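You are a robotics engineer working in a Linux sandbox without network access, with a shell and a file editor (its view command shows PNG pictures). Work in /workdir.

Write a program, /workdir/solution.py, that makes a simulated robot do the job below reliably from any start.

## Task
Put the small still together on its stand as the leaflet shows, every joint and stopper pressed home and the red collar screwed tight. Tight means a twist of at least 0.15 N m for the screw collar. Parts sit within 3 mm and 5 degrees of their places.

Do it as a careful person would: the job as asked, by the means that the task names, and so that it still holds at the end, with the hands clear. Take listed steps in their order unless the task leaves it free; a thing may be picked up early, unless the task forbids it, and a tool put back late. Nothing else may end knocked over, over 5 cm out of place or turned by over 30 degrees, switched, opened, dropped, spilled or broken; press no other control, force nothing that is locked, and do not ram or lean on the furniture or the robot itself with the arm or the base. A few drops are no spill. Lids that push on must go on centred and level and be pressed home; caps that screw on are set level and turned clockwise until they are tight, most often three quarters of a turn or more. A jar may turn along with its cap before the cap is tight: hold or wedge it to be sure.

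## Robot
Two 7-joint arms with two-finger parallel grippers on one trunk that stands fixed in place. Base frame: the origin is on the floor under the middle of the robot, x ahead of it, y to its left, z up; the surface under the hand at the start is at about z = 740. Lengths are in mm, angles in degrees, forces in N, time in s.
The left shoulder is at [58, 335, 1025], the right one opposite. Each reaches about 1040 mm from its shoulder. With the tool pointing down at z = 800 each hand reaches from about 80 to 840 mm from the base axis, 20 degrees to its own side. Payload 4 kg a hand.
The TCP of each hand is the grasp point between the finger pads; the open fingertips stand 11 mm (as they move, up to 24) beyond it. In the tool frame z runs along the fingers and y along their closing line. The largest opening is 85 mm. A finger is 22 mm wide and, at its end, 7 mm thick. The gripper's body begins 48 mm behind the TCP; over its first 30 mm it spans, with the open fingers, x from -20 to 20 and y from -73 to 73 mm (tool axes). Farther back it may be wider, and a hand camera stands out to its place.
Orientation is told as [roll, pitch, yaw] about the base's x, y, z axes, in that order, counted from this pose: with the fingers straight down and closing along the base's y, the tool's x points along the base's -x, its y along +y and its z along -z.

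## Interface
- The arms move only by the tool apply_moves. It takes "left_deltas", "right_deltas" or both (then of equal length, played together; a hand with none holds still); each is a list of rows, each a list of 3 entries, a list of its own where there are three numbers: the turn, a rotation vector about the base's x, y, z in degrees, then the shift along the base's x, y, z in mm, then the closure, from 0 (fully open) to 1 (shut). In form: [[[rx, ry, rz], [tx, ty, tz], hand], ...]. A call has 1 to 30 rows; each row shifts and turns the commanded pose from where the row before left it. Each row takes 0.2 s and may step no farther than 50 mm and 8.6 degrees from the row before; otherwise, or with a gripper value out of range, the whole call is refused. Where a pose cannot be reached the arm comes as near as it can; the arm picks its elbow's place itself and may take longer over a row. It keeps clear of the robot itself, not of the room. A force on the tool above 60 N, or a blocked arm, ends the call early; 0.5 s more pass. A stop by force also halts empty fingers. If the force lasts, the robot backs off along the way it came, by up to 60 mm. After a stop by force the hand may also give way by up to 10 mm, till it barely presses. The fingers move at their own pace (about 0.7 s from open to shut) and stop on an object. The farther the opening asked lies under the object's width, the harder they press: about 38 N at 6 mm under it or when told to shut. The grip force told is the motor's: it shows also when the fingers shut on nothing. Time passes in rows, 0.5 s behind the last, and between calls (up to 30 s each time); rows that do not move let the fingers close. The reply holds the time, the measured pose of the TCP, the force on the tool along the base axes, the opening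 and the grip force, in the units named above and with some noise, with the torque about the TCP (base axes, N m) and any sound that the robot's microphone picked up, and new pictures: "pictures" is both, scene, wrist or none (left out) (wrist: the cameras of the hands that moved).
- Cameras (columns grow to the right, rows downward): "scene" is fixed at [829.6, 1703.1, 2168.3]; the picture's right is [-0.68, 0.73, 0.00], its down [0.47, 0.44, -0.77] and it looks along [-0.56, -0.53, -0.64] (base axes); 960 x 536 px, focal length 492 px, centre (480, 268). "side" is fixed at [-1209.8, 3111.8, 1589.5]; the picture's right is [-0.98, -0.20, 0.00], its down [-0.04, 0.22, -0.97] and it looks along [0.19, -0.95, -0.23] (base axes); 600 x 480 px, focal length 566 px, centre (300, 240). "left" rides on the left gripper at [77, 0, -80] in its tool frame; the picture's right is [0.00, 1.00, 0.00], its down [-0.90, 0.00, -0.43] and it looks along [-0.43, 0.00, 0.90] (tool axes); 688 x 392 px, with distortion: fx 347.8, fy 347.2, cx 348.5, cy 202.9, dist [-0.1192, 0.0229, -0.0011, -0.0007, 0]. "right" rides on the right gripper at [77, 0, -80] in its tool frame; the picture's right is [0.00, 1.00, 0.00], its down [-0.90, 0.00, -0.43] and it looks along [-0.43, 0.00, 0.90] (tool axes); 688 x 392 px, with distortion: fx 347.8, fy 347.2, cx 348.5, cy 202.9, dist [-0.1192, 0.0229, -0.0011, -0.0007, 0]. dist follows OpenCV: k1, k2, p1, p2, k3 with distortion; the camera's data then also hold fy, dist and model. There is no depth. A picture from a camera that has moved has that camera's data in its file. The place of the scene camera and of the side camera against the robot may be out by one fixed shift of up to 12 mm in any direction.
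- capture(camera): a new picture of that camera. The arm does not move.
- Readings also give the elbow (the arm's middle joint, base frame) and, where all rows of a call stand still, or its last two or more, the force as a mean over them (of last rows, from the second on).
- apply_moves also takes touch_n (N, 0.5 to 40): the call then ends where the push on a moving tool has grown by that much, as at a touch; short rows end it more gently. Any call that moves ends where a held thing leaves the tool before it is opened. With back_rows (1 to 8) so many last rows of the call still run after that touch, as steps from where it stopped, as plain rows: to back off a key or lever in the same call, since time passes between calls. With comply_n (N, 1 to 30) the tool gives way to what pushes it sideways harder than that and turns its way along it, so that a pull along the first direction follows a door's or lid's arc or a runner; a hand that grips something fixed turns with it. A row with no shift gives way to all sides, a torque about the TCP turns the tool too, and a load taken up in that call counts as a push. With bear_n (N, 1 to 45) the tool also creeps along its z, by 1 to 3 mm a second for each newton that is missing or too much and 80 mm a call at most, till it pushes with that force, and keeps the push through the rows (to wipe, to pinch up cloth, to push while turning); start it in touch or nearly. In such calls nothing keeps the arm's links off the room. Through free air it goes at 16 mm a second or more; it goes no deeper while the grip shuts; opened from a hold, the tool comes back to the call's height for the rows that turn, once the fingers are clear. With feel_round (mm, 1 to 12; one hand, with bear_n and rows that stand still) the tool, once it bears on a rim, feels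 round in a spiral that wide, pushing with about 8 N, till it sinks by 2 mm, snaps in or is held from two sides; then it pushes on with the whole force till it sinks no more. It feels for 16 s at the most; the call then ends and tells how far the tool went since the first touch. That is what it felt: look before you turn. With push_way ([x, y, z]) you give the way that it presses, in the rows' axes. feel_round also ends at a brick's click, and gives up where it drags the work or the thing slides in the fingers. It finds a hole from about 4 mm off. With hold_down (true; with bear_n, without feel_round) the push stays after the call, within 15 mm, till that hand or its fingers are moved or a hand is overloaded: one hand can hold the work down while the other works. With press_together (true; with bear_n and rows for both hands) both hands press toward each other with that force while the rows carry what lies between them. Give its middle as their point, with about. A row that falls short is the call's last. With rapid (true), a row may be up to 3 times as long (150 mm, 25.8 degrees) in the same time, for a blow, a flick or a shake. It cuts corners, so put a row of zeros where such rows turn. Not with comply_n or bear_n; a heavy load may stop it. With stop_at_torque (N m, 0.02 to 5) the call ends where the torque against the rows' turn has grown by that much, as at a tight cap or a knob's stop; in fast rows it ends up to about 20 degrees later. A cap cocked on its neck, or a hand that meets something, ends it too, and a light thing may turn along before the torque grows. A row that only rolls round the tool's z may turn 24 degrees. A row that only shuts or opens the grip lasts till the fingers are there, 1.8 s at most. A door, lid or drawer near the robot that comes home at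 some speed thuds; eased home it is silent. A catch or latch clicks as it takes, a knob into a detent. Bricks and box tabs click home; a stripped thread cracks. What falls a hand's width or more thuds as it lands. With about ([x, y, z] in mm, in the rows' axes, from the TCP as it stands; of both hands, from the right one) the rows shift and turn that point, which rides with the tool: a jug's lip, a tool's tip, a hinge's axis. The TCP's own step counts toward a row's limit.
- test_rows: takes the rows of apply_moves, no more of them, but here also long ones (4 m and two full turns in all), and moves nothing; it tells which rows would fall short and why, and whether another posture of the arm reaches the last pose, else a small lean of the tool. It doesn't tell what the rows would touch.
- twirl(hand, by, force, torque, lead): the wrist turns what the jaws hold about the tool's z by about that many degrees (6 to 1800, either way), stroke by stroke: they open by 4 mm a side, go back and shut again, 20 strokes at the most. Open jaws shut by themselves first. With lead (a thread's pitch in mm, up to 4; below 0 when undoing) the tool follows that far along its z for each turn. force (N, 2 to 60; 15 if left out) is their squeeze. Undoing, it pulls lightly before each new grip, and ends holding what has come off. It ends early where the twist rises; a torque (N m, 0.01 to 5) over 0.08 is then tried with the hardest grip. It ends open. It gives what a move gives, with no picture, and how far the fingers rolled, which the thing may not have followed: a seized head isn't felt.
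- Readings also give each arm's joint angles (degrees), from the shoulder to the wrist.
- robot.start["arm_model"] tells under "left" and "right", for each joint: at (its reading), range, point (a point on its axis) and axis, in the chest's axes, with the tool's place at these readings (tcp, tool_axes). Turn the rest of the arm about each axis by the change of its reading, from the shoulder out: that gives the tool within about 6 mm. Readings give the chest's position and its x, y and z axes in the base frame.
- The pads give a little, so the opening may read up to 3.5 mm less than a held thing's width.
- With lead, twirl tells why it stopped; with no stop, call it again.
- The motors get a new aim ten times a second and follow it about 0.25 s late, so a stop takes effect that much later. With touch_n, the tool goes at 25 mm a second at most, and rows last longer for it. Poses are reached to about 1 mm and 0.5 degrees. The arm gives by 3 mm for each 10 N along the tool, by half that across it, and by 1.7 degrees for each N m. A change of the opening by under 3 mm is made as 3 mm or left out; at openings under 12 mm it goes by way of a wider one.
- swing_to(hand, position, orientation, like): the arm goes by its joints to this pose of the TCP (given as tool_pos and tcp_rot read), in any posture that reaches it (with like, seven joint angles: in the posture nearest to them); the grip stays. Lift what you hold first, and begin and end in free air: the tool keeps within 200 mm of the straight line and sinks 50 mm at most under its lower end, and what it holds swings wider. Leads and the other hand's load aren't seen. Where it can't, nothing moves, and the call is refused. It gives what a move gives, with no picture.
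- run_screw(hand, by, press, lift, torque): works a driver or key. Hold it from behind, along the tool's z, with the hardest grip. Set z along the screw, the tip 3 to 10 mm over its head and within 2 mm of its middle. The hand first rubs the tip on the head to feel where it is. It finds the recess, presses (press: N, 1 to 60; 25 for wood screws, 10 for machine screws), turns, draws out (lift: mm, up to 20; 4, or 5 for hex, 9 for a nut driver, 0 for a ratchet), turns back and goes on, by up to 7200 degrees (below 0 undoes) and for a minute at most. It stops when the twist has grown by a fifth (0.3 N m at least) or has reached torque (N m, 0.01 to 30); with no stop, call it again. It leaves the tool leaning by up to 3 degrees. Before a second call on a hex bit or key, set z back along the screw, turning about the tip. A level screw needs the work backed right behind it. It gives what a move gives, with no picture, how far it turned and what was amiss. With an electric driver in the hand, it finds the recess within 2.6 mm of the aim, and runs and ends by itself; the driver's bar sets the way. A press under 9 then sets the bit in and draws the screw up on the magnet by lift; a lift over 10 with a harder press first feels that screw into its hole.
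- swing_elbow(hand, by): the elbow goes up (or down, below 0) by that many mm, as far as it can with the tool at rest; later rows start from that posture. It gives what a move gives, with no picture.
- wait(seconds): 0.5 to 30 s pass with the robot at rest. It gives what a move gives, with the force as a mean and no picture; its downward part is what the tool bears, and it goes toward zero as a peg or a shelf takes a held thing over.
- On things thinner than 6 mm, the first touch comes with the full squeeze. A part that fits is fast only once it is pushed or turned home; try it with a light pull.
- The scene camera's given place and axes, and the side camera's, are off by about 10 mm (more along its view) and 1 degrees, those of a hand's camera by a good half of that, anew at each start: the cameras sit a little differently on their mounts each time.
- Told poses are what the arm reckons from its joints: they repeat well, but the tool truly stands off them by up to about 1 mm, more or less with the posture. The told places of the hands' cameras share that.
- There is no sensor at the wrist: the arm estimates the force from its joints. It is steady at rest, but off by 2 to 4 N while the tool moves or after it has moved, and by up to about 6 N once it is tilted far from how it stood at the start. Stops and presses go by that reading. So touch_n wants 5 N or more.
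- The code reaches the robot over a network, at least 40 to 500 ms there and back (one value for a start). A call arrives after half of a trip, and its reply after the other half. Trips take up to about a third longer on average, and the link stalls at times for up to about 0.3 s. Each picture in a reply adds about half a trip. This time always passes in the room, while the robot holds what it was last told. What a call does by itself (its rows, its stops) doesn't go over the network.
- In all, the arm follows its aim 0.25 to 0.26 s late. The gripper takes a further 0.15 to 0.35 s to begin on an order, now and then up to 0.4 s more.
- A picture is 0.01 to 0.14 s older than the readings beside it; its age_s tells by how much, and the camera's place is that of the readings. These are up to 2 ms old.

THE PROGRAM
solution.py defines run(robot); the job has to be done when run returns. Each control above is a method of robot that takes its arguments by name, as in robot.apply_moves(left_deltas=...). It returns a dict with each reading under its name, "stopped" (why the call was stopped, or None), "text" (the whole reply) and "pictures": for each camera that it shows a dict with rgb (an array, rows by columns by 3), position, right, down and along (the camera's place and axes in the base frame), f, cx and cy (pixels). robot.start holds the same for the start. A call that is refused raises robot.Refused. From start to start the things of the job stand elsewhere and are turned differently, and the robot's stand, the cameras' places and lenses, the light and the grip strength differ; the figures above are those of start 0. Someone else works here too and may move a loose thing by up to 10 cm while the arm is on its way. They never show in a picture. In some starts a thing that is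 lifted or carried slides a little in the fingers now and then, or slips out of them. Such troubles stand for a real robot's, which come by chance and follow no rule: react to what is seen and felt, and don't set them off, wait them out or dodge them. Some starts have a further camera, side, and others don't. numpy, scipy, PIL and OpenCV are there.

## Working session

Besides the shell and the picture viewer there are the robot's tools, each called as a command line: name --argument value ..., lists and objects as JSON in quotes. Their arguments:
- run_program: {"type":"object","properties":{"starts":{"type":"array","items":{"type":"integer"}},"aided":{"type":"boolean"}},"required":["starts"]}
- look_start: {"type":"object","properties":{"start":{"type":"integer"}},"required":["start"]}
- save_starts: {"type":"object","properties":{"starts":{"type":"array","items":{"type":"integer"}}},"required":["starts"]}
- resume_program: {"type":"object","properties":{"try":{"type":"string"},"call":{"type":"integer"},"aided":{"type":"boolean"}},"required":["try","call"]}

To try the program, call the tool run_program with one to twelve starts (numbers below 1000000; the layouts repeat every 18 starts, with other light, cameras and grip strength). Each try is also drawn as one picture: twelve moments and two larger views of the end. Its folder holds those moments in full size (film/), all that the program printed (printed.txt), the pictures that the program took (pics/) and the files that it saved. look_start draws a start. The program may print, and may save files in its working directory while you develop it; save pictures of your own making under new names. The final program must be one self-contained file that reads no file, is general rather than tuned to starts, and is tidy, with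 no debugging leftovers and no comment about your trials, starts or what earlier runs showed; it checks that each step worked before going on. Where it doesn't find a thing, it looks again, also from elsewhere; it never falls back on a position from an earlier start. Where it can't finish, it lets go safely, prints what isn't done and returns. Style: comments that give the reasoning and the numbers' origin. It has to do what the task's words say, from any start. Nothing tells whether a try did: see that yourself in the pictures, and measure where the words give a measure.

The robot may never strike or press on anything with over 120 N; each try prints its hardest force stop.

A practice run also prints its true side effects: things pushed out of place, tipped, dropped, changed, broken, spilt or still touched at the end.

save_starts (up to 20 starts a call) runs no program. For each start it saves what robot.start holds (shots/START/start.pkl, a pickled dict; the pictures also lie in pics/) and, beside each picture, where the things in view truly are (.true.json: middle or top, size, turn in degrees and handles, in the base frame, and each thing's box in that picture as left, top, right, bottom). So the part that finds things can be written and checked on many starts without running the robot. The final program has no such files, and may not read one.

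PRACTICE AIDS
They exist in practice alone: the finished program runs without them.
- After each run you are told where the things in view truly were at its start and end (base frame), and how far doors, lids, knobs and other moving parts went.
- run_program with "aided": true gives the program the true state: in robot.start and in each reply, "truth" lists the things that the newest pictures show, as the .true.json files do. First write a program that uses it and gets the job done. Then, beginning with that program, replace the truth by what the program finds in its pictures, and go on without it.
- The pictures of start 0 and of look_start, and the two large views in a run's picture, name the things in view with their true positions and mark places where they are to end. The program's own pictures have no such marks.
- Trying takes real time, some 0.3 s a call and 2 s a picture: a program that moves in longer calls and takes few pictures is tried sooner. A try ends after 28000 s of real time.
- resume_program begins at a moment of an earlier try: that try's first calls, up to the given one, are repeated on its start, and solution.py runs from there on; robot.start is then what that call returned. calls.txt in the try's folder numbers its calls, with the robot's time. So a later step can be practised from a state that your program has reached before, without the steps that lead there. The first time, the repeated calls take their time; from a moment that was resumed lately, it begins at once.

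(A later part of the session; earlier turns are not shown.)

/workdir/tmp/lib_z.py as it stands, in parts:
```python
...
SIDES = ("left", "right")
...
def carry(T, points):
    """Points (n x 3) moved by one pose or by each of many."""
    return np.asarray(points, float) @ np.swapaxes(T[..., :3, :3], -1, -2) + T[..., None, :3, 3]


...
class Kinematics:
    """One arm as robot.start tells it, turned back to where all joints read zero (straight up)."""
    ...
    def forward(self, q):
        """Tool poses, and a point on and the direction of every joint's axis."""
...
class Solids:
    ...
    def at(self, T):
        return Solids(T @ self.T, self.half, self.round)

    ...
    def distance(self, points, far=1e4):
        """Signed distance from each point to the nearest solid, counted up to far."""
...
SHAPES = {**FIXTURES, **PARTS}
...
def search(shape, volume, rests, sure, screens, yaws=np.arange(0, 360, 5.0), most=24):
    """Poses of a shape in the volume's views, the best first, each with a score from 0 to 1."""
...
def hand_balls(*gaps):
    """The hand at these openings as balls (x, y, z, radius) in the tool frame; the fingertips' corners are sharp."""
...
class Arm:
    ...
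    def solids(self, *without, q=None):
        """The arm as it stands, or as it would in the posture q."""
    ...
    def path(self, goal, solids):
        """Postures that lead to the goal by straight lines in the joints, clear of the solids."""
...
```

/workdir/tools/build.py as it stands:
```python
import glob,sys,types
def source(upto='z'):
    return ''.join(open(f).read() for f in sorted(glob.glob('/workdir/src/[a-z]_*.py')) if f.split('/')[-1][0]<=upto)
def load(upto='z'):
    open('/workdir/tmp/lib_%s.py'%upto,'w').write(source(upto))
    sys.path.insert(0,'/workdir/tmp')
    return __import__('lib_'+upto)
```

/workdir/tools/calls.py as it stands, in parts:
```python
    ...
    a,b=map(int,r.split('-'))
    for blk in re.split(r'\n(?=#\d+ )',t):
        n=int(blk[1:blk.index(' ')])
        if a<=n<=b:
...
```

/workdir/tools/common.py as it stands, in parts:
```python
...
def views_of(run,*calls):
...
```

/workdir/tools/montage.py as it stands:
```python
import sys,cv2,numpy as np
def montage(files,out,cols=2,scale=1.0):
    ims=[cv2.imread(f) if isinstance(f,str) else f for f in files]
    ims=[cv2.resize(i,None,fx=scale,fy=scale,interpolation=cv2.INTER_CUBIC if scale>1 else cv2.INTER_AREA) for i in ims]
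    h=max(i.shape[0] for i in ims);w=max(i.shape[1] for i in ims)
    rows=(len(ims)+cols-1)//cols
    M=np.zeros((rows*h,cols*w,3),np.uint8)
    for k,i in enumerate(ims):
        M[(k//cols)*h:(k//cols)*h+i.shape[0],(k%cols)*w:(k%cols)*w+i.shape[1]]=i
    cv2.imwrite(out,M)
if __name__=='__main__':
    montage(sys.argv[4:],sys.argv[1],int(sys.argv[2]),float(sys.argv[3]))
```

View /workdir/tmp/m.png

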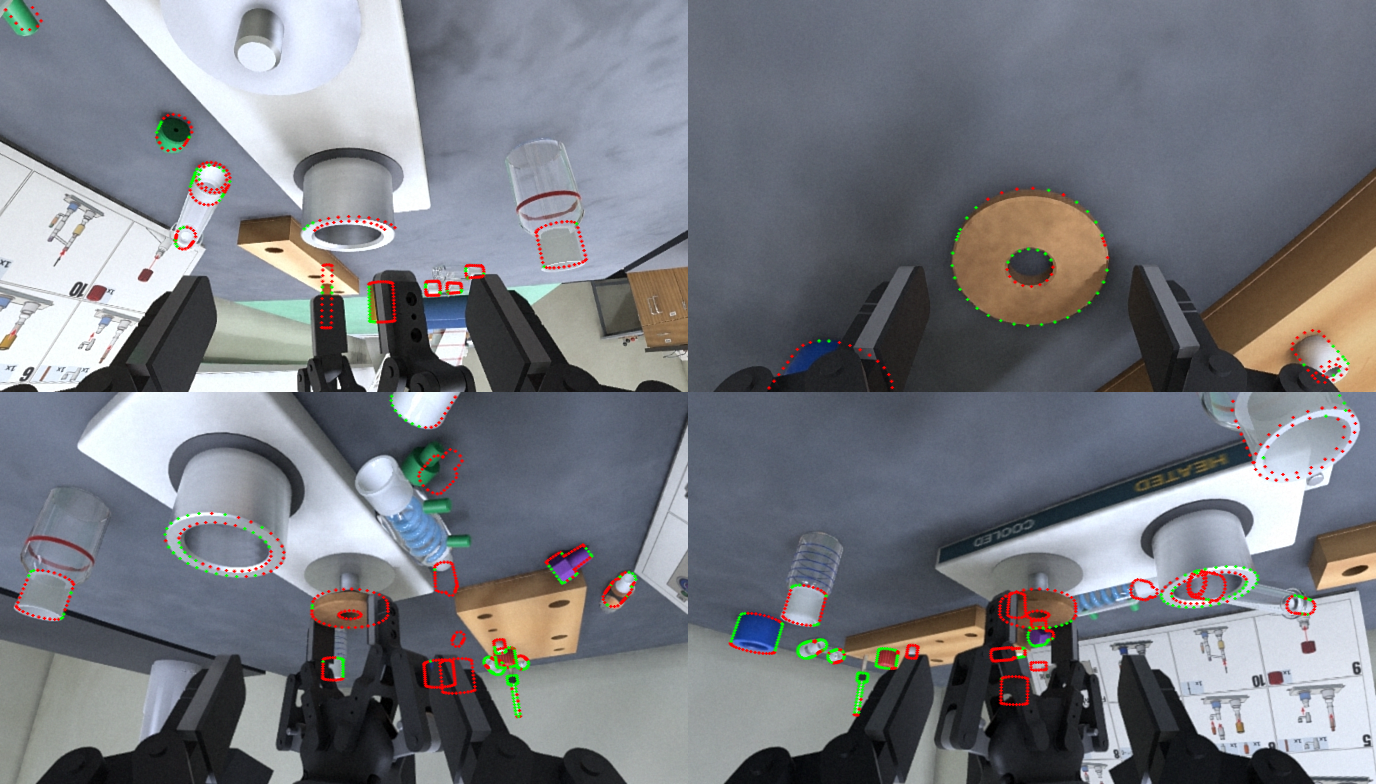

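```bash
cd /workdir; cat > tmp/clear.py <<'E'
import sys,re;sys.path.insert(0,'tools')
from common import *
run,start,name,a,b=sys.argv[1],int(sys.argv[2]),sys.argv[3],int(sys.argv[4]),int(sys.argv[5])
S=pickle.load(open(f'shots/{start}/start.pkl','rb'));K={s:Kinematics(S,s) for s in SIDES}
d=views_of(run,a)[0].d;sol=SHAPES[name].solids.at(d['places'][name])
t=open(f'runs/{run}/text.txt').read();last={}
for blk in re.split(r'\n(?=#\d+ )',t):
    n=int(blk[1:blk.index(' ')])
    for s in SIDES:
        m=re.search(s+r'_joint angles: (\[.*?\])',blk)
        if not m: continue
        q=np.array(eval(m[1]));gap=float(re.search(s+r'_finger_gap: ([\d.]+)',blk)[1])
        if a<=n<=b and np.abs(q-last[s]).max()>0.5:
            T=K[s].forward(np.linspace(last[s],q,60))[0];B=hand_balls(gap);D=sol.distance(carry(T,B[:,:3]))-B[:,3];i,j=np.unravel_index(D.argmin(),D.shape)
            print(n,s,'min %.1f at %.2f ball'%(D.min(),i/59),B[j].round(),'tcp',T[i,:3,3].round(),'end',T[-1,:3,3].round(),'dq',(q-last[s]).round())
        last[s]=q
E
python tmp/clear.py 009_start13 13 condenser 112 140; python - <<'E'
import pickle,glob
for f in sorted(glob.glob('/workdir/runs/009_start13/v0[01]*.pkl'))[18:32]:
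    d=pickle.load(open(f,'rb'));print(f[-8:-4],d['truth'].get('coil condenser',{}).get('centre'),end='; ')
E
```

```text
114 left min 106.8 at 0.00 ball [ 80.  10. -95.  20.] tcp [544. -27. 800.] end [541. -24. 848.] dq [-0. -4. -0. -1.  0.  5. -0.]
115 right min 153.6 at 0.78 ball [-11. -49.  11.   0.] tcp [435. -95. 890.] end [ 427. -110.  899.] dq [-41. -13. -27.  11.   3.  14.  24.]
116 right min 122.1 at 1.00 ball [ 11. -49.  11.   0.] tcp [ 460. -123.  914.] end [ 460. -123.  914.] dq [ 1. -1. 26. -9. 50. 39. 23.]
117 right min 45.1 at 1.00 ball [ 11. -66. -41.   9.] tcp [ 523. -115.  861.] end [ 523. -115.  861.] dq [-14.  20.   0. -12. -27.  20.  36.]
120 right min 49.8 at 0.00 ball [ 11. -58. -36.   9.] tcp [ 523. -114.  862.] end [ 524. -148.  872.] dq [-4. -2. -1. -3. 13.  2. 33.]
121 right min 66.1 at 1.00 ball [11. 35. 16.  0.] tcp [ 525. -192.  878.] end [ 525. -192.  878.] dq [-3. -2.  0. -3. 12.  3. 33.]
122 right min 62.1 at 0.31 ball [11. 35. 16.  0.] tcp [ 524. -214.  868.] end [ 522. -266.  846.] dq [-3.  2.  1. -2. 14. -1. 42.]
123 right min 77.7 at 0.00 ball [11. 35. 16.  0.] tcp [ 522. -266.  846.] end [ 522. -346.  824.] dq [-5.  2. -2. -3. 17. -1. 40.]
124 right min 101.9 at 0.00 ball [ 80.  10. -95.  20.] tcp [ 522. -346.  824.] end [ 521. -431.  810.] dq [-3.  2.  0. -2. 16. -1. 42.]
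126 right min 157.4 at 1.00 ball [  8.  58. -72.  12.] tcp [ 523. -431.  775.] end [ 523. -431.  775.] dq [ 0.  4. -0.  1.  1. -6. -1.]
128 right min 156.3 at 1.00 ball [  8.  58. -72.  12.] tcp [ 524. -431.  760.] end [ 524. -431.  760.] dq [ 0.  2.  0.  0.  0. -2. -0.]
130 right min 159.4 at 0.00 ball [  8.  54. -68.  12.] tcp [ 524. -431.  761.] end [ 525. -431.  810.] dq [ 0. -5.  0. -2. -1.  7.  1.]
131 left min 136.2 at 0.00 ball [ 80.  10. -95.  20.] tcp [542. -23. 847.] end [537. 152. 971.] dq [-47. -12. -36.   8.   4.  10.  41.]
132 left min 354.6 at 0.00 ball [11. 34. 17.  0.] tcp [537. 152. 971.] end [ 455.  294. 1079.] dq [-47. -13. -34.   8.   2.  10.  42.]
133 left min 528.9 at 0.00 ball [ 11. -41.  17.   0.] tcp [ 455.  294. 1079.] end [ 341.  369. 1100.] dq [-42.  -8. -35.   7.   7.  12.  36.]
134 right min 44.4 at 1.00 ball [11. 35. 19.  0.] tcp [ 568. -275.  901.] end [ 568. -275.  901.] dq [ 21.  -5.   2. -11.   2.  14. -30.]
135 right min -6.0 at 0.47 ball [-11.  35.  19.   0.] tcp [ 562. -213.  857.] end [ 543. -148.  808.] dq [ 14.   9.   2.   2.  -5. -10. -25.]
136 left min 585.5 at 1.00 ball [ 11. -41.  17.   0.] tcp [ 428.  320. 1129.] end [ 428.  320. 1129.] dq [ 29.  12.  28. -13. -14.  -0. -48.]
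137 left min 493.3 at 1.00 ball [11. 41. 17.  0.] tcp [ 529.  251. 1099.] end [ 529.  251. 1099.] dq [ 29.  14.  24. -14. -11.  -0. -51.]
138 left min 329.9 at 1.00 ball [11. 41. 17.  0.] tcp [ 605.  130. 1002.] end [ 605.  130. 1002.] dq [ 30.  12.  28. -14. -14.   0. -48.]
139 left min 124.9 at 1.00 ball [-11.  41.  17.   0.] tcp [607. -32. 879.] end [607. -32. 879.] dq [ 28.  13.  24. -14. -11.  -1. -50.]
0051 [609.0, -202.0, 794.0]; 0055 [609.0, -202.0, 794.0]; 0059 [609.0, -202.0, 794.0]; 0061 [609.0, -202.0, 794.0]; 0070 [609.0, -202.0, 794.0]; 0075 [609.0, -202.0, 794.0]; 0118 [609.0, -202.0, 794.0]; 0125 [609.0, -202.0, 794.0]; 0127 [609.0, -202.0, 794.0]; 0140 [619.0, -117.0, 758.0]; 0146 [619.0, -117.0, 758.0]; 0184 [619.0, -117.0, 758.0]; 0190 [619.0, -117.0, 758.0]; 0192 [619.0, -117.0, 758.0]; 
```

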